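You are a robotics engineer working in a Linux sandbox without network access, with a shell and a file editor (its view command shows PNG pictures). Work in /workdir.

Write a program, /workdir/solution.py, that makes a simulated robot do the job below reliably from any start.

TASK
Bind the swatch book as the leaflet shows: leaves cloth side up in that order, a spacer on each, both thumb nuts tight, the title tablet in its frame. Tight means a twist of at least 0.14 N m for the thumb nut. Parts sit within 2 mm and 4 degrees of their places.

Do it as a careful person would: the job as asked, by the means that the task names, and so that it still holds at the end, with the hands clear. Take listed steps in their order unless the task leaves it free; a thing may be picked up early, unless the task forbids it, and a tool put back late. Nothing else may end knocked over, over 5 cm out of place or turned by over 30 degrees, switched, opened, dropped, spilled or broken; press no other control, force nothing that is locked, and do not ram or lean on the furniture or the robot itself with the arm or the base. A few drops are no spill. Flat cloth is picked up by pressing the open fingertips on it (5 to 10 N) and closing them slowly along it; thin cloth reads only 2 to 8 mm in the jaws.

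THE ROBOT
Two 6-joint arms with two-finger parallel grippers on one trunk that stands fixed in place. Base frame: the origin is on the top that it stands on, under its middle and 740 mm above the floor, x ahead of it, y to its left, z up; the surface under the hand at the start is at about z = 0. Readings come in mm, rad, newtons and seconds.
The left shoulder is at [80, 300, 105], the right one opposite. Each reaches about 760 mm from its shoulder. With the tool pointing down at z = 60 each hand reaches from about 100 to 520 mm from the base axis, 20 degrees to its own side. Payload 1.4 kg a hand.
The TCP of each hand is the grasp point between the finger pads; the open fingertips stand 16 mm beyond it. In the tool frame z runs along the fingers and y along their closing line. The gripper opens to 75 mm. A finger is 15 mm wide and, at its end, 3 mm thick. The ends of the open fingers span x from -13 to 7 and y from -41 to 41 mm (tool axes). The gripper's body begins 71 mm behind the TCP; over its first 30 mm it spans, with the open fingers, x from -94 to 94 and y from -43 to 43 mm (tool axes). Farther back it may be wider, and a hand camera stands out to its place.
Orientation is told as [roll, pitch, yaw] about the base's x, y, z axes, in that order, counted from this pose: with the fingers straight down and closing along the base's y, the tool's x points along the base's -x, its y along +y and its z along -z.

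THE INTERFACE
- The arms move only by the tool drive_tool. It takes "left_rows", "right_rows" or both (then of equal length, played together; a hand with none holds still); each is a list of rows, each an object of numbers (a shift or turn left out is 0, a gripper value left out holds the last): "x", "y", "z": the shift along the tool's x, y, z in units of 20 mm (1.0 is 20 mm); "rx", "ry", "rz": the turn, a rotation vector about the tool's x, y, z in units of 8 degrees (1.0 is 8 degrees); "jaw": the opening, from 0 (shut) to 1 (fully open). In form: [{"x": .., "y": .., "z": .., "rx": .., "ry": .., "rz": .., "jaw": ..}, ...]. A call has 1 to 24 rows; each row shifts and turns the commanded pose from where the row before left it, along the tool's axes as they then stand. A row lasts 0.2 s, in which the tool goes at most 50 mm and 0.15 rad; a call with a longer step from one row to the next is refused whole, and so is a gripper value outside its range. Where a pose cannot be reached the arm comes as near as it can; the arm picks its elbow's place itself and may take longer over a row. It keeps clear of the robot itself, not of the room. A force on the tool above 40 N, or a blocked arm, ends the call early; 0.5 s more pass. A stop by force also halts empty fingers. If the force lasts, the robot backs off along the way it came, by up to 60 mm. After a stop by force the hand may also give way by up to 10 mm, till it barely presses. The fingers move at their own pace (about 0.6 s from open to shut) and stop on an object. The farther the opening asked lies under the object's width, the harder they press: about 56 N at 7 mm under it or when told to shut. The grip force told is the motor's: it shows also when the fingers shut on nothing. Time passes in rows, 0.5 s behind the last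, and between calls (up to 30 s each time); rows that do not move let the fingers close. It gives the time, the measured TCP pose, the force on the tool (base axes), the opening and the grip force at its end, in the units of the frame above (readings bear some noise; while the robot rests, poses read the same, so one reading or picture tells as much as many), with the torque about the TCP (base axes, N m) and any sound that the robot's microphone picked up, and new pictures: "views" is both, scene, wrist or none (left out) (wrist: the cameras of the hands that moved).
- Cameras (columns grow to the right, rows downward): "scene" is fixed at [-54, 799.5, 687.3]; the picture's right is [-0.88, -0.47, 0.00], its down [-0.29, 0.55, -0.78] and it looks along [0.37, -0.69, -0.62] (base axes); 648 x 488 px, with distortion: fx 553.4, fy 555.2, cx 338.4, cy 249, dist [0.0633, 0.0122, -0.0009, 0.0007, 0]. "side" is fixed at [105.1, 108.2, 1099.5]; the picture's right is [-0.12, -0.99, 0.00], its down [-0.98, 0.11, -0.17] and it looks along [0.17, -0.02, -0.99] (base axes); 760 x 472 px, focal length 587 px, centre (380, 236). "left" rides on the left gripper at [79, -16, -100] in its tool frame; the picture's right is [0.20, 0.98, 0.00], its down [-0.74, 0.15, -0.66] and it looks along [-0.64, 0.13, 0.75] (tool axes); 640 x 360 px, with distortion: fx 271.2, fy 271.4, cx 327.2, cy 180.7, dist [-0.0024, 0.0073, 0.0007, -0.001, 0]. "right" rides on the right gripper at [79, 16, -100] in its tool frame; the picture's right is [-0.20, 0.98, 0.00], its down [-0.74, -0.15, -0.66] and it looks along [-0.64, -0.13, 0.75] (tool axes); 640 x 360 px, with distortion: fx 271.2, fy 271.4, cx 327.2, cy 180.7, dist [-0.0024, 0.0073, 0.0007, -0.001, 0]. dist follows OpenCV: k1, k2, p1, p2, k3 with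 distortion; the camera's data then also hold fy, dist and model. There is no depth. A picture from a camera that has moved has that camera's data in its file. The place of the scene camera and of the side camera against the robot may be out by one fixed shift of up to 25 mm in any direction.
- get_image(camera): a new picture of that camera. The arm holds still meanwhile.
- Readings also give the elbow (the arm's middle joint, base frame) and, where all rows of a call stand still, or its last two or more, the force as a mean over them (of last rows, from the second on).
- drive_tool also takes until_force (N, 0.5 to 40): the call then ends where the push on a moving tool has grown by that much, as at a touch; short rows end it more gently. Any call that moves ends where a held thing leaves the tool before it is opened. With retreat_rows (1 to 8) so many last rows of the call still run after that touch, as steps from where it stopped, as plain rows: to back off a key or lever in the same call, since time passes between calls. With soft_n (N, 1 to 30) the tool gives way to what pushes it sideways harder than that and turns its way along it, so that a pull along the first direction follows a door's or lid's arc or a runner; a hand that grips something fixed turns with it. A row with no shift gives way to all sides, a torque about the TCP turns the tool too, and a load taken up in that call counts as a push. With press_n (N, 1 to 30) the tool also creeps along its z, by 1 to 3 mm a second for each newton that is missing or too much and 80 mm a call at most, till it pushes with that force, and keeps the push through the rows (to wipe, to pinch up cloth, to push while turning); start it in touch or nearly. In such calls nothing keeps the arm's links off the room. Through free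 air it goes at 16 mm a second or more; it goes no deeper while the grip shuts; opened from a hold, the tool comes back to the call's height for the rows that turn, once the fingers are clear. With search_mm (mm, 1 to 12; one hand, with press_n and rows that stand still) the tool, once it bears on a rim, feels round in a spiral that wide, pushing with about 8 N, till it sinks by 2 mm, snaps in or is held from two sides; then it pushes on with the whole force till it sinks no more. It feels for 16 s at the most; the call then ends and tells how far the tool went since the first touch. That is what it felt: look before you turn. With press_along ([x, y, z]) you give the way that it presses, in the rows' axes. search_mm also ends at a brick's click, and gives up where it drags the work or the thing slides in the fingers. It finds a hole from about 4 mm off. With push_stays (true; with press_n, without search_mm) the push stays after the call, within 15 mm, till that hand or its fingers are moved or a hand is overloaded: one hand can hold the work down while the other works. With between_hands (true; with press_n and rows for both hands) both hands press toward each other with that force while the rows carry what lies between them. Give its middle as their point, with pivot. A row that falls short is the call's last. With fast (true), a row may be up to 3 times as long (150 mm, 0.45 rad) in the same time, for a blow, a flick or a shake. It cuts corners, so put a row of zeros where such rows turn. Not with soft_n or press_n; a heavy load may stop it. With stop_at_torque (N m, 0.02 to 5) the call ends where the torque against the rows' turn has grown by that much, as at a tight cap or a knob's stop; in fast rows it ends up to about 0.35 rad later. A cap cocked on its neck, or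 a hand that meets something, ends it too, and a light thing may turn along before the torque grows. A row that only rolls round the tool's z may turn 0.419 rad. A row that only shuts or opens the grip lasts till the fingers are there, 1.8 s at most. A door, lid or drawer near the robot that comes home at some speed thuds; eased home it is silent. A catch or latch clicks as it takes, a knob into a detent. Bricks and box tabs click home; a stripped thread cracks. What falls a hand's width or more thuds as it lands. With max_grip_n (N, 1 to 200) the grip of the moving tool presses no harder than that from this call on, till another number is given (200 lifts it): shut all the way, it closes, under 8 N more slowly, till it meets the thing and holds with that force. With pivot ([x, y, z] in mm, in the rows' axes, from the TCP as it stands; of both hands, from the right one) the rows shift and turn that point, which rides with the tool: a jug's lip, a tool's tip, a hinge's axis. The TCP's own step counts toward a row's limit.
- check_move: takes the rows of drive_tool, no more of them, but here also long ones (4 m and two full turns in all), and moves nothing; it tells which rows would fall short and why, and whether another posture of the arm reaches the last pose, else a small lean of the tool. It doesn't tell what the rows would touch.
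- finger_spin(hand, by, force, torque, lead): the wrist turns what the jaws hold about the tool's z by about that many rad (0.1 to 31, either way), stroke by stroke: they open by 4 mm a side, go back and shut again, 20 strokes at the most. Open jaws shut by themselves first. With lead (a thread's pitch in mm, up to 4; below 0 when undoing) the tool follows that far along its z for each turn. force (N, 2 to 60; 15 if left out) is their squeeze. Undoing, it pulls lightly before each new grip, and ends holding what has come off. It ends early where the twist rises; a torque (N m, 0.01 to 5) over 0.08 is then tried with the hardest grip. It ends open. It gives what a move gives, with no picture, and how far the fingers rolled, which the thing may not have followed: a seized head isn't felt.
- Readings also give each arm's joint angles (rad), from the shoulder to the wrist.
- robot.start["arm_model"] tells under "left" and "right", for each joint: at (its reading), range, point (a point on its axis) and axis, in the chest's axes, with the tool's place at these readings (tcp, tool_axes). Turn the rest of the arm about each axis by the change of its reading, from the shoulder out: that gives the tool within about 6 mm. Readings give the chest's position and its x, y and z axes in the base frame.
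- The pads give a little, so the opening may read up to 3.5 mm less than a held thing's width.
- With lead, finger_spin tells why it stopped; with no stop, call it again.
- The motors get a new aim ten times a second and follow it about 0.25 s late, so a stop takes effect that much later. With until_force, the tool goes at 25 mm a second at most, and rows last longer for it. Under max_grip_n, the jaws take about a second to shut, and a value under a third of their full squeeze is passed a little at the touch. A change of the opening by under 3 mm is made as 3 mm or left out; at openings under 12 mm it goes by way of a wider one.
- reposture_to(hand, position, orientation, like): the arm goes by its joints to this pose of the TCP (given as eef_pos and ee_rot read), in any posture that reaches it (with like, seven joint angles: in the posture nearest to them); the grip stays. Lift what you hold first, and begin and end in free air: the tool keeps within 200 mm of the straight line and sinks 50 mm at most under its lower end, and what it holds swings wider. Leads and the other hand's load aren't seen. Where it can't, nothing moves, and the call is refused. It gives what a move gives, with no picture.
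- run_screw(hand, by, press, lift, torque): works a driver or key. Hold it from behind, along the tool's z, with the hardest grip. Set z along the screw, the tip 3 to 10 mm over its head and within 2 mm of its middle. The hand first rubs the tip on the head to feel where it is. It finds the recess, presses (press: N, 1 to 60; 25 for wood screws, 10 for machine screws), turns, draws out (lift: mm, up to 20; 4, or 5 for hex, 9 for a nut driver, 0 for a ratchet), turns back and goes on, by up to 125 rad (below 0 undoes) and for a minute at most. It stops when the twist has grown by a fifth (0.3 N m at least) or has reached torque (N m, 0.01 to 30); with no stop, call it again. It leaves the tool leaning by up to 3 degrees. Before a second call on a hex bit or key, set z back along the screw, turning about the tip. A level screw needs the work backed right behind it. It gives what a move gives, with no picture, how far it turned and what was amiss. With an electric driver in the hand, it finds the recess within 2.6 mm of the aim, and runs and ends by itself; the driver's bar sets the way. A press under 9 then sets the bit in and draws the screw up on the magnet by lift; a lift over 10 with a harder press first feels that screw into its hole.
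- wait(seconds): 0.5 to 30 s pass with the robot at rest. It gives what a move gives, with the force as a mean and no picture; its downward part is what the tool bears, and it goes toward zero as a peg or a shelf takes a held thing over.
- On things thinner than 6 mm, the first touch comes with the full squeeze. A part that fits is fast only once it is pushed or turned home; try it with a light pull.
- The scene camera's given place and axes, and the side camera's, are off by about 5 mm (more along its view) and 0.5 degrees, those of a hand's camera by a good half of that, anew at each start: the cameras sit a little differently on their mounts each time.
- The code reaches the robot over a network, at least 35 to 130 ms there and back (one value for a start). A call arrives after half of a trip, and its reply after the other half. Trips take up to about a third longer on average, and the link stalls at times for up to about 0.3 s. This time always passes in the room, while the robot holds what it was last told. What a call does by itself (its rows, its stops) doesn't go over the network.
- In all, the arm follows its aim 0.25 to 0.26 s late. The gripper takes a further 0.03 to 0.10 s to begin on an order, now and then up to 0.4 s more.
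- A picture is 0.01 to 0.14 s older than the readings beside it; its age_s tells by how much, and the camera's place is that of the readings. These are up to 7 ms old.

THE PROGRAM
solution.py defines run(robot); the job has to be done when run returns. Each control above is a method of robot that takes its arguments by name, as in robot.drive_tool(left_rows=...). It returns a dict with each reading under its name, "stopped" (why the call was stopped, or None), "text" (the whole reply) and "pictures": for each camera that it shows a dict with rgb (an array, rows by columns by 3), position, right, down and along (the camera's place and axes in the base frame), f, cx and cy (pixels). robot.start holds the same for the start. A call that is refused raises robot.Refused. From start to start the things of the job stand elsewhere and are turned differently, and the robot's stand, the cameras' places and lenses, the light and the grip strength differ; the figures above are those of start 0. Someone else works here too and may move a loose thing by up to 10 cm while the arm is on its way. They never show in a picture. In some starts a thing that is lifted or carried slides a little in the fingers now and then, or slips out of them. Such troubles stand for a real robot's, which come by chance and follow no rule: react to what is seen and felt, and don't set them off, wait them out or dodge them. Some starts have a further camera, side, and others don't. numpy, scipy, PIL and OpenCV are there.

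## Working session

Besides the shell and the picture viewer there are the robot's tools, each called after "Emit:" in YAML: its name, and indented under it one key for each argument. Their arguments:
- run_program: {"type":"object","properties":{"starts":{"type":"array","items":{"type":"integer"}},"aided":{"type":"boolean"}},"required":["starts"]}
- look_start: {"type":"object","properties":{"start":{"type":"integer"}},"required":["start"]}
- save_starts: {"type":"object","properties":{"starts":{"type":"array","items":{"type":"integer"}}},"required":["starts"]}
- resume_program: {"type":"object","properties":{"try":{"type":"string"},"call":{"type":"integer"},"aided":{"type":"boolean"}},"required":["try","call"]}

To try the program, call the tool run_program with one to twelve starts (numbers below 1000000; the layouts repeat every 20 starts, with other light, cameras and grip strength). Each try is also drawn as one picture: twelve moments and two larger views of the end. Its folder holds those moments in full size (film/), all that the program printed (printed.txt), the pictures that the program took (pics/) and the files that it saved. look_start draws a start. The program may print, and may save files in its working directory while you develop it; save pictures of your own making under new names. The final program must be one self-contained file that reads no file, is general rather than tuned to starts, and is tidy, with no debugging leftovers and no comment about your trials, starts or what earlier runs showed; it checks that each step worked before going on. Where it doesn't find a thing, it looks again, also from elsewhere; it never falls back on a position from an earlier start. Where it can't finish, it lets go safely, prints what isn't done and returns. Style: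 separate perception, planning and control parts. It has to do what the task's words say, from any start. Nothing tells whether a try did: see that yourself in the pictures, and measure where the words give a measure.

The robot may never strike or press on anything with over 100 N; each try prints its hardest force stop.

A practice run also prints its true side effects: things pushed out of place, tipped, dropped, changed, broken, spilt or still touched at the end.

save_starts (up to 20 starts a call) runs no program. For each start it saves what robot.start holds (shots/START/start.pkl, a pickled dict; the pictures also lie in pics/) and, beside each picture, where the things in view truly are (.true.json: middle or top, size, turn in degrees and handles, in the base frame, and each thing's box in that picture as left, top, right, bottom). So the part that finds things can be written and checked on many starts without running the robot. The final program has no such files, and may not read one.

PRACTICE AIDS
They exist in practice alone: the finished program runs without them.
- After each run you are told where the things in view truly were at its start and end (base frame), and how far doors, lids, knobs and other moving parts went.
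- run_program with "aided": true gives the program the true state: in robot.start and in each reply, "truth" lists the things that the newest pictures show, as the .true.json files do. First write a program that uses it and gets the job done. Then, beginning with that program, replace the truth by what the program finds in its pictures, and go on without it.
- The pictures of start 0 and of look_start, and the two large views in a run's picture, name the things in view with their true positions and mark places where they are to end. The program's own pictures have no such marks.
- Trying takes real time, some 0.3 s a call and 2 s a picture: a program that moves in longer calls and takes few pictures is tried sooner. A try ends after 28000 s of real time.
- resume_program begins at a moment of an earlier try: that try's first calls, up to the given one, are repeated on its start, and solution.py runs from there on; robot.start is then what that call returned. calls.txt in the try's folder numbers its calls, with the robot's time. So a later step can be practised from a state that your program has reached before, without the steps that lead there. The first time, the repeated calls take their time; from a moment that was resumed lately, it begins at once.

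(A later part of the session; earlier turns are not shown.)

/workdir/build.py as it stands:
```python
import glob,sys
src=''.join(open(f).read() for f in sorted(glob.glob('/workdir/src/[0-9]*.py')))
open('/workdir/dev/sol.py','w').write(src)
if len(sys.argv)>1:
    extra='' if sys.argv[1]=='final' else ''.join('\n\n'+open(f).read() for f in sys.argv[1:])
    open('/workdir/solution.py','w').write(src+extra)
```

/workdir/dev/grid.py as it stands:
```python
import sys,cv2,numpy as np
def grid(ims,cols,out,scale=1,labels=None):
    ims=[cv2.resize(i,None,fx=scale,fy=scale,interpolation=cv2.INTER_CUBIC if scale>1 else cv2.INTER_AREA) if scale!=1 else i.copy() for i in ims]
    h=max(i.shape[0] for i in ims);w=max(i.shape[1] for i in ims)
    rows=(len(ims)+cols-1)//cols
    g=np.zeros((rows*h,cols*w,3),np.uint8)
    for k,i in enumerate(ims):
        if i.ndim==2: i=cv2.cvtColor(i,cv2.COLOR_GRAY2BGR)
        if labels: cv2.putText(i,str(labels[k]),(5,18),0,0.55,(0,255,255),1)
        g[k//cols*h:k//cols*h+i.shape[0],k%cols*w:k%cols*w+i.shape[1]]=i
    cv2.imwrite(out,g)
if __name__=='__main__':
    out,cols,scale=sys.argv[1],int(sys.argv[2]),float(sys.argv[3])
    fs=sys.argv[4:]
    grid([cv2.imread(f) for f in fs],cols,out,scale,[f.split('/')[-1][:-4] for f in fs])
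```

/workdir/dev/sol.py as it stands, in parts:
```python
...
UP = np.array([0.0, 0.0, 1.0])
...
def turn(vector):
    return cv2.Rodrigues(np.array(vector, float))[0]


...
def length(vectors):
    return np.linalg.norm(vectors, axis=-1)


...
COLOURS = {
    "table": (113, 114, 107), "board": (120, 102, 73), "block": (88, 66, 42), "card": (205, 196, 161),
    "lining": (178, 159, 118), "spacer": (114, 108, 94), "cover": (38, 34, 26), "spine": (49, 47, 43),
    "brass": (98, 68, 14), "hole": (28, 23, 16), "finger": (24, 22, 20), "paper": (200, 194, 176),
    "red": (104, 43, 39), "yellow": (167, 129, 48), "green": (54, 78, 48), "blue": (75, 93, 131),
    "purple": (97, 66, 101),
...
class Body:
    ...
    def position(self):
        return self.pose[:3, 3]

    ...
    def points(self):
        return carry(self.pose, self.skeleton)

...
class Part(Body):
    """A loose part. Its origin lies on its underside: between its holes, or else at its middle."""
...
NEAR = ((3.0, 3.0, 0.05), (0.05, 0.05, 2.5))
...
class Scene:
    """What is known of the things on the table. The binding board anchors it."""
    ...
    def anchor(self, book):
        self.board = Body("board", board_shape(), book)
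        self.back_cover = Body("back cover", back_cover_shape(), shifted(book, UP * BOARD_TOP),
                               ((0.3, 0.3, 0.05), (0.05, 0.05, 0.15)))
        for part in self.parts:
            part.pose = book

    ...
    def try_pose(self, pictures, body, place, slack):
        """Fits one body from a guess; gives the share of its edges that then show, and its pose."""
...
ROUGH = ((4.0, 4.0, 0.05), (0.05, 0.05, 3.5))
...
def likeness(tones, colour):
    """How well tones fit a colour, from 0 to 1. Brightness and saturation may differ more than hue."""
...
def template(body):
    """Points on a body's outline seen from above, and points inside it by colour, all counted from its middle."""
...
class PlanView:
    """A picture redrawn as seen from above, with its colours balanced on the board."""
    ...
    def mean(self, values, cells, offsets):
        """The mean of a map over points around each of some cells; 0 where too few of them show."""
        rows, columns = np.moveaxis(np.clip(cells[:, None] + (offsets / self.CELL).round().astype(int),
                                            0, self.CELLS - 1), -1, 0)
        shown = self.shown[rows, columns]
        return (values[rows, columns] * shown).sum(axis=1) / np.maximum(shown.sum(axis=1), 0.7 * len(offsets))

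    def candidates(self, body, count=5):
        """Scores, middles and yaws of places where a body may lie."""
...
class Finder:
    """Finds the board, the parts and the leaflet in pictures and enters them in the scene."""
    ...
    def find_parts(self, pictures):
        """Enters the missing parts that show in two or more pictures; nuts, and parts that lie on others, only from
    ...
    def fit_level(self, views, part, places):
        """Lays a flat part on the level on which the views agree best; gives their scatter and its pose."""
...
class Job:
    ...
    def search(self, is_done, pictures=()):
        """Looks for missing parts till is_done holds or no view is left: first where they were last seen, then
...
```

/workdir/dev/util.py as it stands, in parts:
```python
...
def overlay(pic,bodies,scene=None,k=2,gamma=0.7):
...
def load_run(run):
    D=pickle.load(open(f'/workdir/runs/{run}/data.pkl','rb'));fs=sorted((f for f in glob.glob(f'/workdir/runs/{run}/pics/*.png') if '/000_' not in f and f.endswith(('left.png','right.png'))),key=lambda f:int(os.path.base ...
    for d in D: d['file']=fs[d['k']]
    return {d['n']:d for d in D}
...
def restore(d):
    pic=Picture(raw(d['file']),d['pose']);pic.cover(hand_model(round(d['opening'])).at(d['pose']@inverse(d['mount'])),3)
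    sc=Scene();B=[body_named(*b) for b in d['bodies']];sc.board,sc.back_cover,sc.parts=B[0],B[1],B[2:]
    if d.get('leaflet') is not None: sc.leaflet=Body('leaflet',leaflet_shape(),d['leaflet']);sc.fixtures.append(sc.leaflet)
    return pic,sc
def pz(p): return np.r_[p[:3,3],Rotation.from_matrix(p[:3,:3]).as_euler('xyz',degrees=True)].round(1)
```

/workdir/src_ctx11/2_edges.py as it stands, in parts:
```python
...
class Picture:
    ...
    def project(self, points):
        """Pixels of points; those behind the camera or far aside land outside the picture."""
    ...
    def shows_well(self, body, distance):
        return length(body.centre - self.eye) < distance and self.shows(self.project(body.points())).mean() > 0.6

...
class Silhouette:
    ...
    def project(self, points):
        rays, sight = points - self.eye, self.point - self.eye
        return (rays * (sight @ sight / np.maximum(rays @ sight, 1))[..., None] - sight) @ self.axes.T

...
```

```bash
cd /workdir && python build.py && cat > dev/z2.py <<'EOF'
import sys
from util import *
import sol
def replay(run):
    D=list(load_run(run).values())
    pics=[]
    for d in D[:8]:
        pic,sc=restore(d);pics.append(pic)
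    d=next(d for d in D if d['leaflet'] is not None)
    _,s0=restore(d)
    sc=Scene();sc.anchor(s0.board.pose);sc.leaflet=s0.leaflet;sc.fixtures.append(s0.leaflet)
    f=Finder(sc)
    def locate(views,part,needed):
        sightings = [(view, *sc.try_pose([view], part, part.pose, ROUGH)) for view in views]
        sightings = sorted(sightings, key=lambda sighting: -sighting[1])
        r=Finder.locate(f,views,part,needed)
        if r is not None and part.kind in('spacer','tablet'):
            s=sightings[:max(2, len(views) * 3 // 4)]
            scat=f.fit_level([a[0] for a in s],part,[a[2] for a in s])[0]
            joint=sc.try_pose(views,part,r,NEAR)[0]
            print('  ',part.name,pz(r)[[0,1,2,5]],'sup',[round(a[1],2) for a in sightings],'dist',[int(length(a[0].eye-part.centre)) for a in sightings],'scatter %.1f'%scat,'joint %.2f'%joint,'need',needed)
        return r
    f.locate=locate
    h=f.find_parts(pics)
    print(run,'missing',[p.name for p in sc.parts if not p.found])
for run in sys.argv[1:]: replay(run)
EOF
cd dev && OMP_NUM_THREADS=1 python z2.py 048_start314 048_start316 046_start300 046_start301 046_start302 046_start303 2>&1 | sed 's/np.float64(\([0-9.]*\))/\1/g'
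```

```text
   spacer [250.1 253.1  14.   88.1] sup [0.89, 0.86] dist [298, 301] scatter 0.3 joint 0.68 need 0.55
   spacer [ 233.7 -285.8   14.    88.2] sup [0.84, 0.79] dist [305, 290] scatter 0.7 joint 0.79 need 0.55
   spacer [ 230.6 -396.    14.    88.5] sup [0.76, 0.64] dist [372, 276] scatter 1.3 joint 0.75 need 0.55
   spacer [253.7 362.4  14.   87.9] sup [1.0, 0.81] dist [279, 355] scatter -0.2 joint 0.89 need 0.55
   spacer [ 206.2 -343.5   14.    88.2] sup [0.68, 0.62] dist [267, 328] scatter 0.5 joint 0.32 need 0.55
   tablet [445.1  56.2  14.   88.7] sup [0.85, 0.84, 0.73, 0.7, 0.36] dist [346, 423, 383, 421, 421] scatter 0.3 joint 0.73 need 0.55
048_start314 missing ['nut', 'nut']
   spacer [254.2 306.6  14.   89.4] sup [0.91, 0.64] dist [287, 321] scatter -0.3 joint 0.78 need 0.55
   spacer [255.2 416.3  14.   89.6] sup [0.81, 0.52] dist [283, 387] scatter -0.3 joint 0.73 need 0.55
   spacer [ 249.  -233.5   14.    89.6] sup [0.88, 0.63] dist [291, 316] scatter 0.1 joint 0.66 need 0.55
   spacer [253.2 196.3  14.   89.8] sup [0.79, 0.61] dist [280, 330] scatter -0.3 joint 0.73 need 0.55
   spacer [ 248.2 -343.2   14.    89.7] sup [0.81, 0.79] dist [280, 339] scatter 0.1 joint 0.73 need 0.55
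   tablet [453.2 114.4  14.   89.5] sup [0.74, 0.72, 0.69, 0.69] dist [377, 417, 318, 451] scatter -0.1 joint 0.72 need 0.55
048_start316 missing ['nut', 'nut']
   spacer [264.5 363.4  14.   88.9] sup [0.87, 0.61] dist [266, 345] scatter -0.3 joint 0.78 need 0.55
   spacer [262.8 253.1  14.   89.4] sup [0.77, 0.6] dist [286, 293] scatter -0.2 joint 0.74 need 0.55
   spacer [ 255.2 -286.7   14.    89.2] sup [0.96, 0.81] dist [306, 285] scatter 0.3 joint 0.55 need 0.55
   spacer [ 256.2 -177.6   14.    89.4] sup [1.0, 0.61] dist [276, 335] scatter 0.5 joint 0.48 need 0.55
   tablet [462.1 170.4  14.   89.5] sup [0.92, 0.85, 0.69, 0.68] dist [414, 467, 385, 302] scatter -0.1 joint 0.80 need 0.55
046_start300 missing ['spacer', 'nut', 'nut']
   spacer [270.4 375.   14.   86.9] sup [0.93, 0.64] dist [284, 365] scatter -0.1 joint 0.73 need 0.55
   spacer [264.8 265.6  14.   87.3] sup [0.83, 0.71] dist [302, 306] scatter 0.3 joint 0.65 need 0.55
   spacer [ 239.  -274.1   14.    87.3] sup [0.7, 0.69] dist [299, 286] scatter 0.2 joint 0.57 need 0.55
   spacer [ 234.3 -383.5   14.    87.7] sup [0.92, 0.65] dist [266, 362] scatter 0.3 joint 0.72 need 0.55
   tablet [457.4  65.8  14.   85.9] sup [0.89, 0.7, 0.68, 0.5] dist [422, 384, 429, 344] scatter 0.1 joint 0.60 need 0.55
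046_start301 missing ['spacer', 'nut', 'nut']
   spacer [255.6 248.   14.   91.1] sup [0.87, 0.74] dist [300, 310] scatter -0.4 joint 0.83 need 0.55
   spacer [254.  358.   14.   90.8] sup [0.92, 0.62] dist [281, 352] scatter -0.2 joint 0.80 need 0.55
   spacer [ 262.  -181.5   14.    90.4] sup [0.94, 0.49] dist [269, 335] scatter 0.5 joint 0.68 need 0.55
   spacer [ 263.5 -291.6   14.    90.7] sup [0.88, 0.6] dist [303, 284] scatter 0.5 joint 0.66 need 0.55
   tablet [457.1 170.3  14.   90.5] sup [0.72, 0.72, 0.71, 0.64] dist [383, 468, 301, 424] scatter -0.3 joint 0.69 need 0.55
046_start302 missing ['spacer', 'nut', 'nut']
   spacer [260.1 317.3  14.   90.6] sup [0.71, 0.61] dist [269, 316] scatter -0.3 joint 0.76 need 0.55
   spacer [ 269.5 -221.9   14.    90.7] sup [0.9, 0.64] dist [300, 330] scatter 0.5 joint 0.62 need 0.55
   spacer [ 271.4 -333.1   14.    91.1] sup [0.86, 0.76] dist [345, 294] scatter 0.3 joint 0.74 need 0.55
   spacer [262.1 206.4  14.   91.1] sup [0.74, 0.47] dist [272, 317] scatter -0.1 joint 0.74 need 0.55
   tablet [464.2 130.   14.   90.4] sup [0.84, 0.8, 0.62, 0.54] dist [316, 412, 381, 467] scatter 0.1 joint 0.60 need 0.55
046_start303 missing ['spacer', 'nut', 'nut']
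```

```bash
cd /workdir && sed -n 60,119p src/1_shapes.py; for d in runs/0[34]*; do if [ -f $d/log.txt ]; then awk -v d=$d '/The leaflet.s order/{exit} /FOUND spacer/{ if ($0 !~ / 14\. /) print d, $0}' $d/log.txt; fi; done; grep -h "FOUND" runs/0[34]*/log.txt | grep ERR | python3 -c "
import sys,re
for l in sys.stdin:
    e=re.search(r'ERR \[(.*?)\]',l).group(1).split()
    if max(abs(float(x)) for x in e)>6: print(l.strip())
"
```

```text
    """Stands upright at x. Two radii make it a cone."""

    def __init__(self, x, radius, heights, colour):
        self.x, self.ends = x, list(zip(heights, np.broadcast_to(radius, 2)))
        self.rims = [ring(x, 0, z, radius, max(24, int(5 * radius))) for z, radius in self.ends]
        super().__init__(np.vstack([ring(x, 0, z, radius, 24) for z, radius in self.ends]), colour)

    def edges(self, eye):
        towards = eye[:2] - (self.x, 0)
        aside = np.arccos(min(1.0, self.ends[0][1] / length(towards)))
        angles = np.arctan2(towards[1], towards[0]) + np.array([aside, -aside])
        flanks = [[(self.x + radius * np.cos(a), radius * np.sin(a), z) for z, radius in self.ends] for a in angles]
        return np.vstack([flanks] + [closed(rim) for rim in self.rims])

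    def skeleton(self):
        count = int((self.ends[1][0] - self.ends[0][0]) / 8) + 2
        return np.vstack([ring(self.x, 0, z, radius, 12) for z, radius in np.linspace(*self.ends, count)])


def box(xs, ys, zs, colour, sharp=True):
    """A half width may stand for ys."""
    ys = (-ys, ys) if np.isscalar(ys) else ys
    return Solid(list(itertools.product(xs, ys, zs)), colour, sharp)


def holes(top):
    return [Cylinder(x, 3.45, (top - 0.1, top + 0.02), "hole") for x in POSTS]


def board_shape():
    shape = [box(BOARD_X, BOARD_Y, (0, BOARD_TOP), "board")]
    shape += [box(xs, ys, (BOARD_TOP, 9.5), "block")
              for xs in ((-23, 17.2), (97.1, 137)) for ys in ((28.7, 40.6), (-40.6, -28.7))]
    return shape + [box(xs, 20, (BOARD_TOP, 9.5), "block") for xs in ((-50.6, -38.7), (156.8, 168.6))]


def back_cover_shape():
    return [box((-37.9, 155.9), 27.85, (0, 4.3), "cover"), box((-34.2, 152.3), 25.15, (4.3, 4.4), "lining"),
            *[Cylinder(x, 2.9, (4.3, POST_TOP - 1), "brass") for x in POSTS]]


def leaf_shape(cloth):
    return [box((-38, 152), 27, (0, 2.5), "card"), box((53.3, 150.6), 25.5, (2.5, 5.5), cloth), *holes(2.5)]


def spacer_shape():
    return [box((-38, 38), 26.9, (0, 3), "spacer"), *holes(3)]


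def front_cover_shape():
    bars = [((-34.6, 34.6), (11.6, 13.6)), ((-34.6, 34.6), (-13.6, -11.6)), ((-34.6, -32.6), 11.6),
            ((32.6, 34.6), 11.6)]
    return [box((-37.9, 38.5), 27.85, (0, 4.2), "spine"), box((38.5, 155.9), 27.85, (0, 4.2), "cover"),
            box((-35.6, 35.6), 14, (4.2, 5), "brass"), *holes(5),
            *[box(np.add(xs, FRAME_MIDDLE), ys, (FRAME_FLOOR, FRAME_RIM), "brass") for xs, ys in bars]]


def tablet_shape():
    return [box((-TABLET[0] / 2, TABLET[0] / 2), TABLET[1] / 2, (0, TABLET[2]), "card")]

runs/033_start101     FOUND spacer [566.4  74.6   0.    0.    0.  -92.7] ERR [310.5 -65.3 -14.5] yaw -90.0/-90.0 tilt 0.0/0
runs/048_start314     FOUND spacer [ 209.2 -346.3    6.     0.     0.   -91.9] ERR [-22.9  50.4  -8.5] yaw -90.1/-90.0 tilt 0.0/0
FOUND spacer [566.4  74.6   0.    0.    0.  -92.7] ERR [310.5 -65.3 -14.5] yaw -90.0/-90.0 tilt 0.0/0
FOUND nut [244.6 106.8   6.    0.    0.    0. ] ERR [-1.  24.3  0. ] yaw -2.2/1.0 tilt 0.0/0
FOUND nut [234.2   0.3   6.    0.    0.    0. ] ERR [ 0.6 25.3  0. ] yaw -2.2/-134.0 tilt 0.0/0
FOUND nut [234.7   0.    6.    0.    0.    0. ] ERR [ 0.  24.9  0. ] yaw -2.2/114.0 tilt 0.0/0
FOUND nut [233.   -1.9   6.    0.    0.    0. ] ERR [ 0.3 25.   0. ] yaw -2.2/3.0 tilt 0.0/0
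FOUND nut [235.5  -0.2   6.    0.    0.    0. ] ERR [-0.1 24.6  0. ] yaw -2.2/-99.0 tilt 0.0/0
FOUND nut [233.9  -2.3   6.    0.    0.    0. ] ERR [ 0.2 25.7  0. ] yaw -2.2/149.0 tilt 0.0/0
FOUND nut [234.   -0.9   6.    0.    0.    0. ] ERR [ 0.3 25.   0. ] yaw -2.2/38.0 tilt 0.0/0
FOUND nut [233.   -2.9   6.    0.    0.    0. ] ERR [ 0.3 25.1  0. ] yaw -2.2/-69.0 tilt 0.0/0
FOUND nut [221.2 -14.    6.    0.    0.    0. ] ERR [-13.9  11.4   0. ] yaw -2.2/179.0 tilt 0.0/0
FOUND nut [221.5 -25.5   6.    0.    0.    0. ] ERR [-14.1  -0.1   0. ] yaw -2.2/179.0 tilt 0.0/0
FOUND nut [221.4 -27.4   6.    0.    0.    0. ] ERR [-14.3  -3.    0. ] yaw -2.2/74.0 tilt 0.0/0
FOUND nut [334.8  81.   42.3   0.    0.  -87.6] ERR [-17.9 -92.9  -4.7] yaw -89.8/-150.0 tilt 0.0/0
FOUND spacer [ 209.2 -346.3    6.     0.     0.   -91.9] ERR [-22.9  50.4  -8.5] yaw -90.1/-90.0 tilt 0.0/0
```

```bash
cd /workdir && sed -n 120,322p src/2_edges.py | head -130; cat > dev/z3.py <<'EOF'
from util import *
D=list(load_run('048_start314').values())
ims=[]
d9=next(d for d in D if d['n']==35)
_,sc=restore(d9)
ph=[p for p in sc.parts if p.name=='spacer' and p.position[2]<7]
for d in D[4:8]:
    pic,_=restore(d)
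    if pic.shows_well(ph[0],480):
        im=overlay(pic,ph,sc.bodies,k=4)
        c=(pic.project(ph[0].centre)*4).astype(int)
        im=cv2.copyMakeBorder(im,400,400,400,400,cv2.BORDER_CONSTANT)
        ims.append(im[c[1]+100:c[1]+700,c[0]+50:c[0]+750])
cv2.imwrite('/workdir/v/ph.png',np.hstack(ims))
EOF
cd dev && python z3.py
```

```text
        steps.append((ahead - behind) / ((ahead + behind) / 2 + 8) @ OPPONENT.T)
    steps = np.stack(steps, axis=1)
    mirrored = np.all(colour[1:] == COLOURS["brass"], axis=(0, 2))  # brass on brass shows only reflections
    keep = ((1 - way[0]) * distance < 0.15) & (length(steps).max(axis=1) > 0.12) & ~mirrored
    points = points[keep]
    pixels = picture.project(points)
    slopes = np.stack([picture.project(points + 0.01 * axis) - pixels for axis in np.eye(3)], axis=1) / 0.01
    normals = unit(np.einsum("nij,ni->nj", slopes, directions[keep]))[:, ::-1] * (-1, 1)
    normals *= np.sign(np.einsum("nij,ni,nj->n", slopes, aside[keep], normals))[:, None]
    return points, owner[keep], steps[keep], pixels, normals, np.einsum("nij,nj->ni", slopes, normals)


class Outline:
    """The edges of some bodies as they should show in some pictures."""

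    def __init__(self, pictures, bodies, scene, spacing=5):
        views = [visible_edges(picture, bodies, scene, spacing) for picture in pictures]
        self.views = [(picture, *view[3:5]) for picture, view in zip(pictures, views) if len(view[0])]
        self.points, self.owner, self.steps, _, _, self.gains = map(np.concatenate, zip(*views))
        self.sure = length(self.steps).min(axis=1) > 0.15

    def motion(self, origin):
        """How far each point moves across its edge, in pixels, for a twist about origin."""
        return np.hstack([self.gains, np.cross(self.points - origin, self.gains)])

    def evidence(self, reach, step):
        """Offsets across the edges, and how much of the expected colour step is seen at each."""
        offsets = np.arange(-reach - 3, reach + 3 + step / 2, step)
        profiles, shown = [], []
        for picture, pixels, normals in self.views:
            line = pixels[:, None] + offsets[:, None] * normals[:, None]
            tangents = normals[:, None, ::-1] * (1, -1)
            profiles.append(np.mean([picture.colours(line + k * tangents) for k in (-2, -1, 0, 1, 2)], axis=0))
            shown.append(picture.shows(line, border=1))
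        profile = (np.concatenate(profiles) + 8) ** GAMMA
        slope = gaussian_filter1d(profile, 0.7 / step, axis=1, order=1) / step / GAMMA
        seen = slope / gaussian_filter1d(profile, 3 / step, axis=1) @ OPPONENT.T / 0.36
        sizes = np.maximum(length(self.steps), 0.25)
        share = (np.einsum("nsc,nhc->nsh", seen, unit(self.steps)) / np.minimum(sizes, 0.8)[:, None]).max(axis=2)
        keep = np.abs(offsets) <= reach + 1e-6
        return offsets[keep], (share * np.concatenate(shown))[:, keep]

    def matches(self, reach):
        """The offset of the nearest good edge at each point, and whether there is one."""
        offsets, share = self.evidence(reach, 0.5)
        peaks = (share[:, 1:-1] >= share[:, :-2]) & (share[:, 1:-1] > share[:, 2:])
        merit = peaks * np.minimum(share[:, 1:-1], 1) * np.exp(-0.5 * (offsets[1:-1] / (0.6 * reach)) ** 2)
        best, rows = merit.argmax(axis=1) + 1, np.arange(len(share))
        before, peak, after = share[rows, best - 1], share[rows, best], share[rows, best + 1]
        offset = offsets[best] + 0.25 * (before - after) / np.minimum(before - 2 * peak + after, -1e-6)
        found = (peak > 0.25) & peaks[rows, best - 1]
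        return np.where(found, offset, 0.0), found


def search_twist(outline, motion, covariance, rng):
    """The twist that lays the outline on the most edges, by drawing ever closer samples from the prior."""
    width = np.percentile(np.sqrt(np.einsum("ni,ij,nj->n", motion, covariance, motion)), 75)
    reach = int(np.clip(3 * width + 2, 4, 45))
    _, share = outline.evidence(reach, 1.0)
    share = np.pad(np.clip(2 * share - 0.2, 0, 1), ((0, 0), (1, 1)))
    rows, information = np.arange(len(share)), np.linalg.inv(covariance)
    mean, scatter = np.zeros(6), covariance * 1.5
    for blur in np.geomspace(max(width / 3, 0.8), 0.6, int(5 + min(width, 7))):
        smooth = gaussian_filter1d(share, blur, axis=1, mode="constant") * np.sqrt(blur)
        twists = mean + rng.standard_normal((1500, 6)) @ np.linalg.cholesky(scatter + 1e-5 * covariance).T
        columns = np.clip((twists @ motion.T + reach + 1.5).astype(int), 0, share.shape[1] - 1)
        score = smooth[rows, columns].sum(axis=1) - 0.4 * np.einsum("ki,ij,kj->k", twists, information, twists)
        best = twists[np.argsort(-score)[:40]]
        mean, scatter = best.mean(axis=0), np.cov(best.T) * 1.6
    return mean


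class Fit:
    """Moves the bodies with slack, and the camera of the first picture, till the edges agree with the pictures."""

    def __init__(self, pictures, covariance, bodies, scene=None):
        self.pictures, self.picture, self.bodies, self.scene = pictures, pictures[0], bodies, scene or bodies
        self.rng = np.random.default_rng(0)
        self.camera_prior = self.picture.pose, covariance
        self.priors = {body: (self.own_pose(body), spread(body.pose, *body.slack)) for body in bodies if body.slack}
        self.covariance = covariance
        self.support, self.count = {}, {}

    @property
    def total(self):
        """How many points on edges should show."""
        return sum(self.count.values())

    @property
    def share(self):
        """The share of them that was seen."""
        return sum(self.count[body] * self.support[body] for body in self.bodies) / max(self.total, 1)

    def own_pose(self, body):
        """A held body's prior rides with the camera."""
        return inverse(self.picture.pose) @ body.pose if body.held else body.pose

    def prior_pose(self, body):
        return self.picture.pose @ self.priors[body][0] if body.held else self.priors[body][0]

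    def move_camera(self, twist):
        before = self.picture.pose
        self.picture.pose = nudged(before, twist)
        for body in self.scene:
            if body.held:
                body.pose = self.picture.pose @ inverse(before) @ body.pose

    def search_camera(self, landmarks, scale=1.0):
        outline = Outline(self.pictures, landmarks, self.scene, spacing=8)
        if len(outline.points) >= 15:
            motion = -outline.motion(self.picture.eye)
            self.move_camera(search_twist(outline, motion, self.camera_prior[1] * scale ** 2, self.rng))

    def search_body(self, body, scale=1.0):
        outline = Outline(self.pictures, [body], self.scene)
        if len(outline.points) >= 8:
            motion = outline.motion(body.position)
            body.pose = nudged(body.pose, search_twist(outline, motion, self.priors[body][1] * scale ** 2, self.rng))

    def refine(self, reaches=(3.0, 2.0, 2.0)):
        """Robust Gauss-Newton steps on all poses together. Notes the share of each body's edges that was seen."""
        free = list(self.priors)
        held = np.array([body.held for body in self.bodies])
        prior = np.zeros((6 + 6 * len(free),) * 2)
        for k, covariance in enumerate([self.camera_prior[1]] + [self.priors[body][1] for body in free]):
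            prior[6 * k:6 * k + 6, 6 * k:6 * k + 6] = np.linalg.inv(covariance)
        self.support, self.count = dict.fromkeys(self.bodies, 0.0), dict.fromkeys(self.bodies, 0)
        for reach in reaches:
            outline = Outline(self.pictures, self.bodies, self.scene)
            if len(outline.points) == 0:
```

View /workdir/v/ph.png

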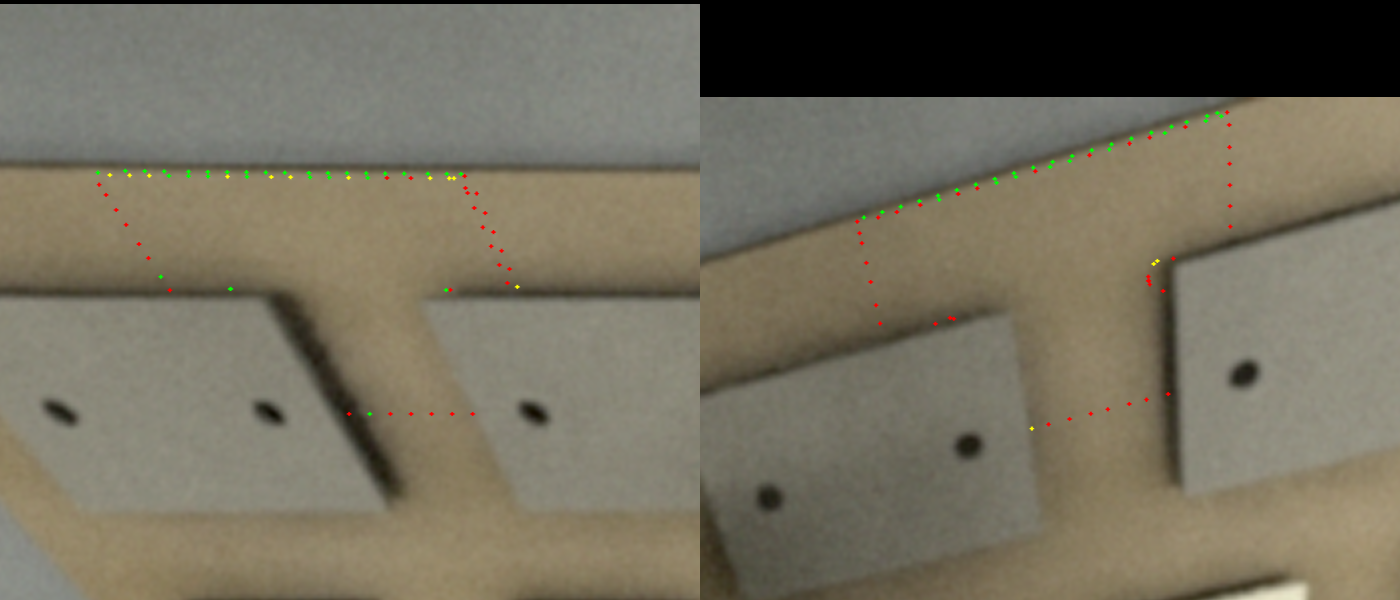

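```bash
cd /workdir && cat > dev/z4.py <<'EOF'
import sys
from util import *
for run in sys.argv[1:]:
    D=list(load_run(run).values())
    last=[d for d in D if sum(b[0]=='spacer' for b in d['bodies'])==5][0]
    _,s5=restore(last)
    real=[p for p in s5.parts if p.name=='spacer' and p.position[2]>13]
    out=[];bad=[]
    for d in D[:8]:
        pic,sc=restore(d);pl=PlanView(pic,sc.over_board);sp=Part('spacer')
        bare=likeness(pl.tones,COLOURS['board'])**2/pl.best_likeness*pl.shown
        inside=template(sp)[1][0][1]
        for s,m,yaw in pl.candidates(sp):
            cell=np.round((m[:2]-pl.points[0,0,:2])/pl.CELL).astype(int)[None]
            b=pl.mean(bare,cell,inside@turn(UP*yaw)[:2,:2].T)[0]
            (out if min(length(r.centre-m) for r in real)<12 else bad).append((round(s,2),round(b,2),m[:2].round().astype(int).tolist()))
    print(run,'real',' '.join('%.2f/%.2f'%o[:2] for o in out));print('    other',' '.join('%.2f/%.2f%s'%o for o in bad))
EOF
cd dev && OMP_NUM_THREADS=1 python z4.py 048_start314 046_start300 046_start301 046_start302 046_start303 046_start304 046_start305 046_start306 046_start307
```

```text
048_start314 real 0.94/0.06 0.82/0.04 0.78/0.10 0.73/0.12 0.86/0.06 0.79/0.08 0.94/0.07 0.54/0.10
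    other 0.74/0.10[563, 73] 0.66/0.12[566, 126] 0.61/0.04[608, 98] 0.50/0.07[541, 101] 0.43/0.12[598, 63] 0.89/0.08[248, 143] 0.67/0.03[540, 45] 0.51/0.04[540, 80] 0.31/0.38[266, 160] 0.28/0.24[241, 205] 0.26/0.36[254, 398] 0.63/0.05[556, 68] 0.47/0.03[689, 146] 0.40/0.02[554, 1] 0.39/0.06[541, 103] 0.34/0.18[589, 51] 0.28/0.03[551, -67] 0.27/0.10[584, -49] 0.26/0.10[349, -414] 0.24/0.07[551, -32] 0.23/0.01[539, -194] 0.49/0.05[253, 144] 0.31/0.21[231, -348] 0.30/0.19[228, -436] 0.29/0.38[238, -319] 0.25/0.28[203, -294] 0.25/0.41[213, -344] 0.73/0.03[537, -199] 0.52/0.21[550, 79] 0.47/0.04[562, -224] 0.45/0.02[537, -164] 0.37/0.03[600, -221]
046_start300 real 0.95/0.04 0.93/0.05 0.91/0.08 0.87/0.08 0.77/0.08 0.50/0.11 0.90/0.10 0.80/0.09
    other 0.72/0.11[587, 129] 0.64/0.05[570, 206] 0.62/0.19[600, 186] 0.61/0.06[567, 159] 0.27/0.02[555, 111] 0.39/0.20[265, 420] 0.38/0.37[245, 315] 0.28/0.27[363, -152] 0.31/0.25[262, 302] 0.29/0.28[264, 435] 0.67/0.02[558, 196] 0.62/0.11[585, 173] 0.44/0.09[593, 211] 0.41/0.05[555, 153] 0.32/0.01[563, -74] 0.46/0.02[578, -145] 0.37/0.01[570, -33] 0.32/0.01[568, -70] 0.31/0.11[563, -110] 0.25/0.46[525, -148] 0.68/0.08[543, -133] 0.63/0.09[543, -93] 0.34/0.14[543, -168] 0.34/0.17[543, -38] 0.34/0.37[236, -231] 0.29/0.44[256, -321] 0.28/0.06[376, -116] 0.42/0.01[556, -54] 0.38/0.01[556, -4] 0.36/0.02[588, -167] 0.33/0.01[588, -32] 0.32/0.01[566, 66]
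046_start301 real 0.95/0.04 0.93/0.06 0.77/0.07 0.81/0.11 0.81/0.11 0.44/0.10 0.83/0.11 0.67/0.12 0.43/0.05 0.89/0.10 0.46/0.14
    other 0.71/0.11[579, 85] 0.63/0.07[566, 138] 0.51/0.14[601, 113] 0.46/0.13[586, 168] 0.38/0.01[566, 28] 0.40/0.13[543, 85] 0.36/0.24[268, 325] 0.30/0.39[270, 409] 0.30/0.25[262, 222] 0.58/0.03[729, 164] 0.43/0.04[594, 169] 0.41/0.04[552, 81] 0.40/0.02[574, 19] 0.40/0.02[544, -86] 0.44/0.01[547, -188] 0.43/0.01[557, -28] 0.43/0.06[604, -56] 0.38/0.07[554, -81] 0.37/0.07[377, 202] 0.32/0.24[233, -423] 0.29/0.25[238, -328] 0.27/0.32[238, -323] 0.23/0.49[273, -263] 0.21/0.37[208, -293] 0.88/0.06[551, -188] 0.53/0.05[606, -208] 0.46/0.11[568, 90] 0.45/0.02[546, -78] 0.40/0.05[563, 45]
046_start302 real 0.95/0.04 0.92/0.03 0.96/0.05 0.86/0.11 0.82/0.08 0.55/0.09 0.90/0.10 0.87/0.12
    other 0.55/0.11[565, 205] 0.35/0.01[567, 27] 0.28/0.01[562, 77] 0.27/0.03[550, 170] 0.27/0.21[532, 337] 0.36/0.21[257, 417] 0.34/0.24[257, 292] 0.30/0.03[245, 455] 0.33/0.38[235, 411] 0.28/0.40[265, 506] 0.57/0.06[723, 246] 0.55/0.07[573, 211] 0.54/0.02[553, 86] 0.52/0.01[725, 334] 0.52/0.02[555, -76] 0.32/0.02[568, -69] 0.24/0.01[563, -29] 0.28/0.20[538, -33] 0.25/0.17[541, -70] 0.20/0.05[498, -123] 0.20/0.08[541, -115] 0.35/0.10[371, -138] 0.33/0.42[244, -236] 0.32/0.37[271, -323] 0.27/0.03[555, -93] 0.26/0.01[555, -58] 0.26/0.02[552, 79] 0.23/0.01[555, 17] 0.21/0.01[570, -18]
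046_start303 real 0.95/0.04 0.81/0.04 0.70/0.03 0.92/0.06 0.80/0.14 0.72/0.14 0.76/0.07 0.33/0.06 0.91/0.08 0.83/0.11
    other 0.75/0.11[588, 171] 0.61/0.08[568, 201] 0.45/0.09[613, 196] 0.31/0.07[570, 139] 0.29/0.12[615, 149] 0.37/0.22[262, 364] 0.36/0.24[260, 266] 0.32/0.31[262, 463] 0.30/0.25[260, 256] 0.69/0.13[587, 165] 0.60/0.02[559, 227] 0.53/0.04[562, 190] 0.47/0.15[592, 210] 0.46/0.04[559, 47] 0.35/0.01[576, -122] 0.25/0.01[574, -85] 0.25/0.01[571, -32] 0.52/0.06[538, -161] 0.42/0.41[538, -196] 0.37/0.28[538, -126] 0.33/0.29[269, -279] 0.29/0.33[237, -227] 0.25/0.22[307, -327] 0.43/0.01[560, 62] 0.35/0.01[577, -46] 0.34/0.02[560, 27] 0.33/0.01[572, -11] 0.28/0.02[562, -81]
046_start304 real 0.94/0.03 0.93/0.03 0.68/0.04 0.91/0.10 0.87/0.05 0.84/0.11 0.82/0.08 0.34/0.06 0.91/0.09 0.80/0.12
    other 0.76/0.13[573, 148] 0.68/0.06[551, 210] 0.63/0.10[578, 188] 0.46/0.26[608, 168] 0.43/0.10[546, 170] 0.36/0.23[251, 367] 0.33/0.38[231, 257] 0.34/0.26[252, 247] 0.32/0.36[259, 160] 0.53/0.09[560, 213] 0.52/0.06[570, 178] 0.41/0.01[555, -57] 0.31/0.01[555, -12] 0.29/0.02[555, -92] 0.30/0.01[560, -127] 0.27/0.03[567, -30] 0.23/0.01[557, -80] 0.21/0.18[355, -267] 0.20/0.12[385, -352] 0.45/0.19[539, -138] 0.35/0.13[539, -173] 0.27/0.26[539, -103] 0.30/0.31[265, -293] 0.28/0.32[230, -223] 0.26/0.34[302, -326] 0.34/0.01[556, -77] 0.32/0.02[553, -24] 0.32/0.01[551, 73] 0.31/0.10[608, 36] 0.30/0.04[613, -4]
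046_start305 real 0.93/0.04 0.93/0.06 0.91/0.08 0.86/0.08 0.79/0.09 0.57/0.08 0.25/0.05 0.88/0.10 0.74/0.10
    other 0.73/0.11[577, 187] 0.57/0.13[600, 214] 0.56/0.07[562, 222] 0.37/0.23[612, 177] 0.33/0.01[557, 32] 0.39/0.21[265, 407] 0.36/0.09[270, 457] 0.35/0.23[262, 305] 0.31/0.37[247, 421] 0.29/0.20[277, 506] 0.63/0.07[581, 207] 0.58/0.06[724, 204] 0.54/0.10[569, 249] 0.52/0.04[556, 182] 0.48/0.24[601, 167] 0.46/0.01[563, -93] 0.39/0.17[605, -95] 0.36/0.01[555, -25] 0.21/0.10[503, -128] 0.20/0.06[578, -58] 0.29/0.11[540, -95] 0.22/0.12[500, -125] 0.33/0.29[247, -245] 0.29/0.35[215, -293] 0.28/0.04[362, -125] 0.38/0.01[556, -74] 0.33/0.01[559, 13] 0.31/0.01[556, -24] 0.30/0.03[569, 48] 0.27/0.05[551, 81]
046_start306 real 0.94/0.04 0.92/0.03 0.66/0.03 0.91/0.08 0.82/0.05 0.82/0.11 0.81/0.08 0.39/0.05 0.93/0.08 0.80/0.11
    other 0.76/0.09[576, 154] 0.66/0.06[556, 214] 0.61/0.13[598, 181] 0.48/0.05[551, 179] 0.38/0.18[611, 139] 0.38/0.23[249, 366] 0.32/0.39[226, 253] 0.31/0.24[249, 242] 0.30/0.35[224, 362] 0.57/0.04[580, 171] 0.53/0.09[565, 216] 0.41/0.03[545, 186] 0.37/0.02[550, -59] 0.35/0.03[547, 13] 0.30/0.01[560, -121] 0.28/0.03[560, -21] 0.24/0.06[560, -81] 0.21/0.27[613, -129] 0.29/0.08[543, -124] 0.29/0.08[543, -34] 0.26/0.31[265, -316] 0.34/0.29[264, -286] 0.29/0.32[229, -256] 0.28/0.34[302, -328] 0.32/0.05[678, -127] 0.31/0.01[550, -59] 0.26/0.01[548, 18] 0.26/0.09[610, 31] 0.24/0.01[563, -22]
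046_start307 real 0.94/0.04 0.86/0.04 0.80/0.06 0.93/0.06 0.84/0.07 0.78/0.07 0.82/0.07 0.50/0.05 0.93/0.08 0.83/0.10
    other 0.74/0.10[571, 132] 0.67/0.12[571, 182] 0.62/0.10[596, 157] 0.53/0.16[606, 122] 0.51/0.06[549, 209] 0.36/0.22[258, 353] 0.33/0.37[238, 258] 0.32/0.35[261, 450] 0.32/0.20[261, 370] 0.57/0.09[557, 181] 0.43/0.01[550, -82] 0.40/0.07[580, 208] 0.36/0.02[722, 191] 0.32/0.15[587, 161] 0.27/0.01[555, -151] 0.25/0.05[558, -18] 0.22/0.07[340, -366] 0.21/0.01[548, -53] 0.20/0.01[545, -116] 0.27/0.33[221, -292] 0.20/0.50[266, -372] 0.20/0.12[486, -182] 0.33/0.28[239, -297] 0.29/0.32[207, -330] 0.27/0.42[277, -330] 0.30/0.01[544, -70] 0.29/0.02[572, -162] 0.28/0.01[554, 75] 0.27/0.15[529, -165] 0.26/0.04[562, -7]
```

```bash
cd /workdir && grep -h "FOLLOW" runs/0*/log.txt | grep True | head -30; awk '/== seat/{p=1} p' runs/048_start314/log.txt | cut -c1-200 | grep -v "^  look" | head -60
```

```text
  FOLLOW 704 True [-29.79  -7.57   0.     0.     0.     2.07]
  FOLLOW 903 True [ 6.18 -4.47  0.    0.    0.   -0.24]
  FOLLOW 934 True [-100.85  -73.92    0.      0.      0.     -6.3 ]
  FOLLOW 971 True [-99.43   8.91   0.     0.     0.   -15.24]
  FOLLOW 351 True [-2.17 -3.06  0.    0.    0.   -0.05]
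  FOLLOW 855 True [ 8.75 -3.43  0.    0.    0.   -0.23]
  FOLLOW 879 True [-8.62  1.83  0.    0.    0.   -0.23]
1074 == seat left tablet t 1558.9 [315.8 -65.2  41.5   0.    0.  -92.1] 
      load 1.00 [324.7 -83.   66.1   2.2  -3.6 -92.2] dgrip [ 0.1 -0.  -0.1 -0.1  0.  -0. ]  ERR [ 0.   0.  -0.4] yaw -90.0/-90.0 tilt 4.2/4
      load 1.00 [315.3 -64.6  51.3   0.   -0.3 -92.3] dgrip [ 0.   0.  -0.2 -0.1 -0.1 -0. ]  ERR [ 0.  -0.1 -0.2] yaw -90.0/-90.0 tilt 0.3/1
      measure front cover 0.78 [319.1  35.8  37.2  -0.    0.  -92.3] d [-0.3  0.3 -0.1  0.   0.  -0.3] ERR [-0.2  0.3 -0.3] yaw -90.1/-91.0 tilt 0.0/0
      home_in 1085 tries 4 [ 0.17 -0.34 -0.45  0.05 -0.   -0.04]
      load 1.00 [316.2 -65.   45.9   0.4   0.2 -92.3] dgrip [ 0.  -0.  -0.1 -0.1  0.  -0. ]  ERR [-0.  -0.5 -0.6] yaw -90.1/-90.0 tilt 0.4/1
      measure front cover 0.80 [319.1  35.3  37.1  -0.    0.1 -92.5] d [-0.  -0.5 -0.1  0.   0.  -0.1] ERR [-0.3 -0.1 -0.4] yaw -90.2/-91.0 tilt 0.1/0
      home_in 1090 tries 4 [ 0.3   0.16  0.08 -0.03 -0.07  0.04]
Trying again: the right arm did not get to [328. -44. 100.].
1095 #### next tablet t 1584.0 cpu 205
  find_parts 0 t0.0 missing ['tablet'] hints []
  find_parts 1 t0.2 missing ['tablet'] hints [(0.28, 'tablet', [318.0, -67.0, 44.0]), (0.1, 'tablet', [318.0, -41.0, 44.0])]
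    FOUND tablet [317.3 -65.2  41.2   0.    0.  -92.6] ERR [ 1.   0.3 -1.3] yaw -90.3/-90.0 tilt 0.0/9
  find_parts 4 t0.6 missing [] hints []
1107 == pick left tablet t 1610.3 [317.3 -65.2  41.2   0.    0.  -92.6] tool [317.3 -65.2  60.2 180.    0.   87.4]
      measure tablet 0.94 [315.7 -65.   41.2   0.   -0.  -92.5] d [-1.6  0.2  0.  -0.  -0.   0. ] ERR [-0.5  0.5 -1.3] yaw -90.3/-90.0 tilt 0.0/9
      measure tablet 0.94 [315.5 -65.4  41.2   0.   -0.  -92.5] d [-0.2 -0.4  0.  -0.  -0.  -0. ] ERR [-0.7  0.1 -1.3] yaw -90.3/-90.0 tilt 0.0/9
      jaws 1123 25.8 33.0
Trying again: the tablet was not between the jaws.
1125 #### next tablet t 1636.2 cpu 213
    FOUND tablet [317.5 -64.7  41.2   0.    0.  -92.4] ERR [ 1.2  0.8 -1.3] yaw -90.2/-90.0 tilt 0.0/9
  find_parts 3 t0.6 missing [] hints []
1133 == pick left tablet t 1657.2 [317.5 -64.7  41.2   0.    0.  -92.4] tool [317.5 -64.7  60.2 180.    0.   87.6]
      measure tablet 0.91 [316.  -65.7  41.2   0.   -0.  -92.8] d [-1.5 -1.   0.  -0.  -0.  -0.3] ERR [-0.3 -0.2 -1.3] yaw -90.5/-90.0 tilt 0.0/9
      measure tablet 0.96 [315.7 -65.5  41.2   0.   -0.  -92.7] d [-0.3  0.2  0.  -0.  -0.   0.1] ERR [-0.6 -0.  -1.3] yaw -90.4/-90.0 tilt 0.0/9
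      jaws 1152 25.8 33.1
Trying again: the tablet was not between the jaws.
1154 #### next tablet t 1684.9 cpu 219
  find_parts 3 t1.3 missing ['tablet'] hints []
  find_parts 4 t1.4 missing ['tablet'] hints []
  find_parts 5 t1.5 missing ['tablet'] hints []
  find_parts 6 t1.8 missing ['tablet'] hints []
    FOUND tablet [315.8 -65.6  41.1   1.5  -0.9 -92.9] ERR [-0.5 -0.1 -0.4] yaw -90.7/-90.0 tilt 1.7/0
  find_parts 7 t0.7 missing [] hints []
The book is bound.
END 1173 t 1735.8 cpu 233
```

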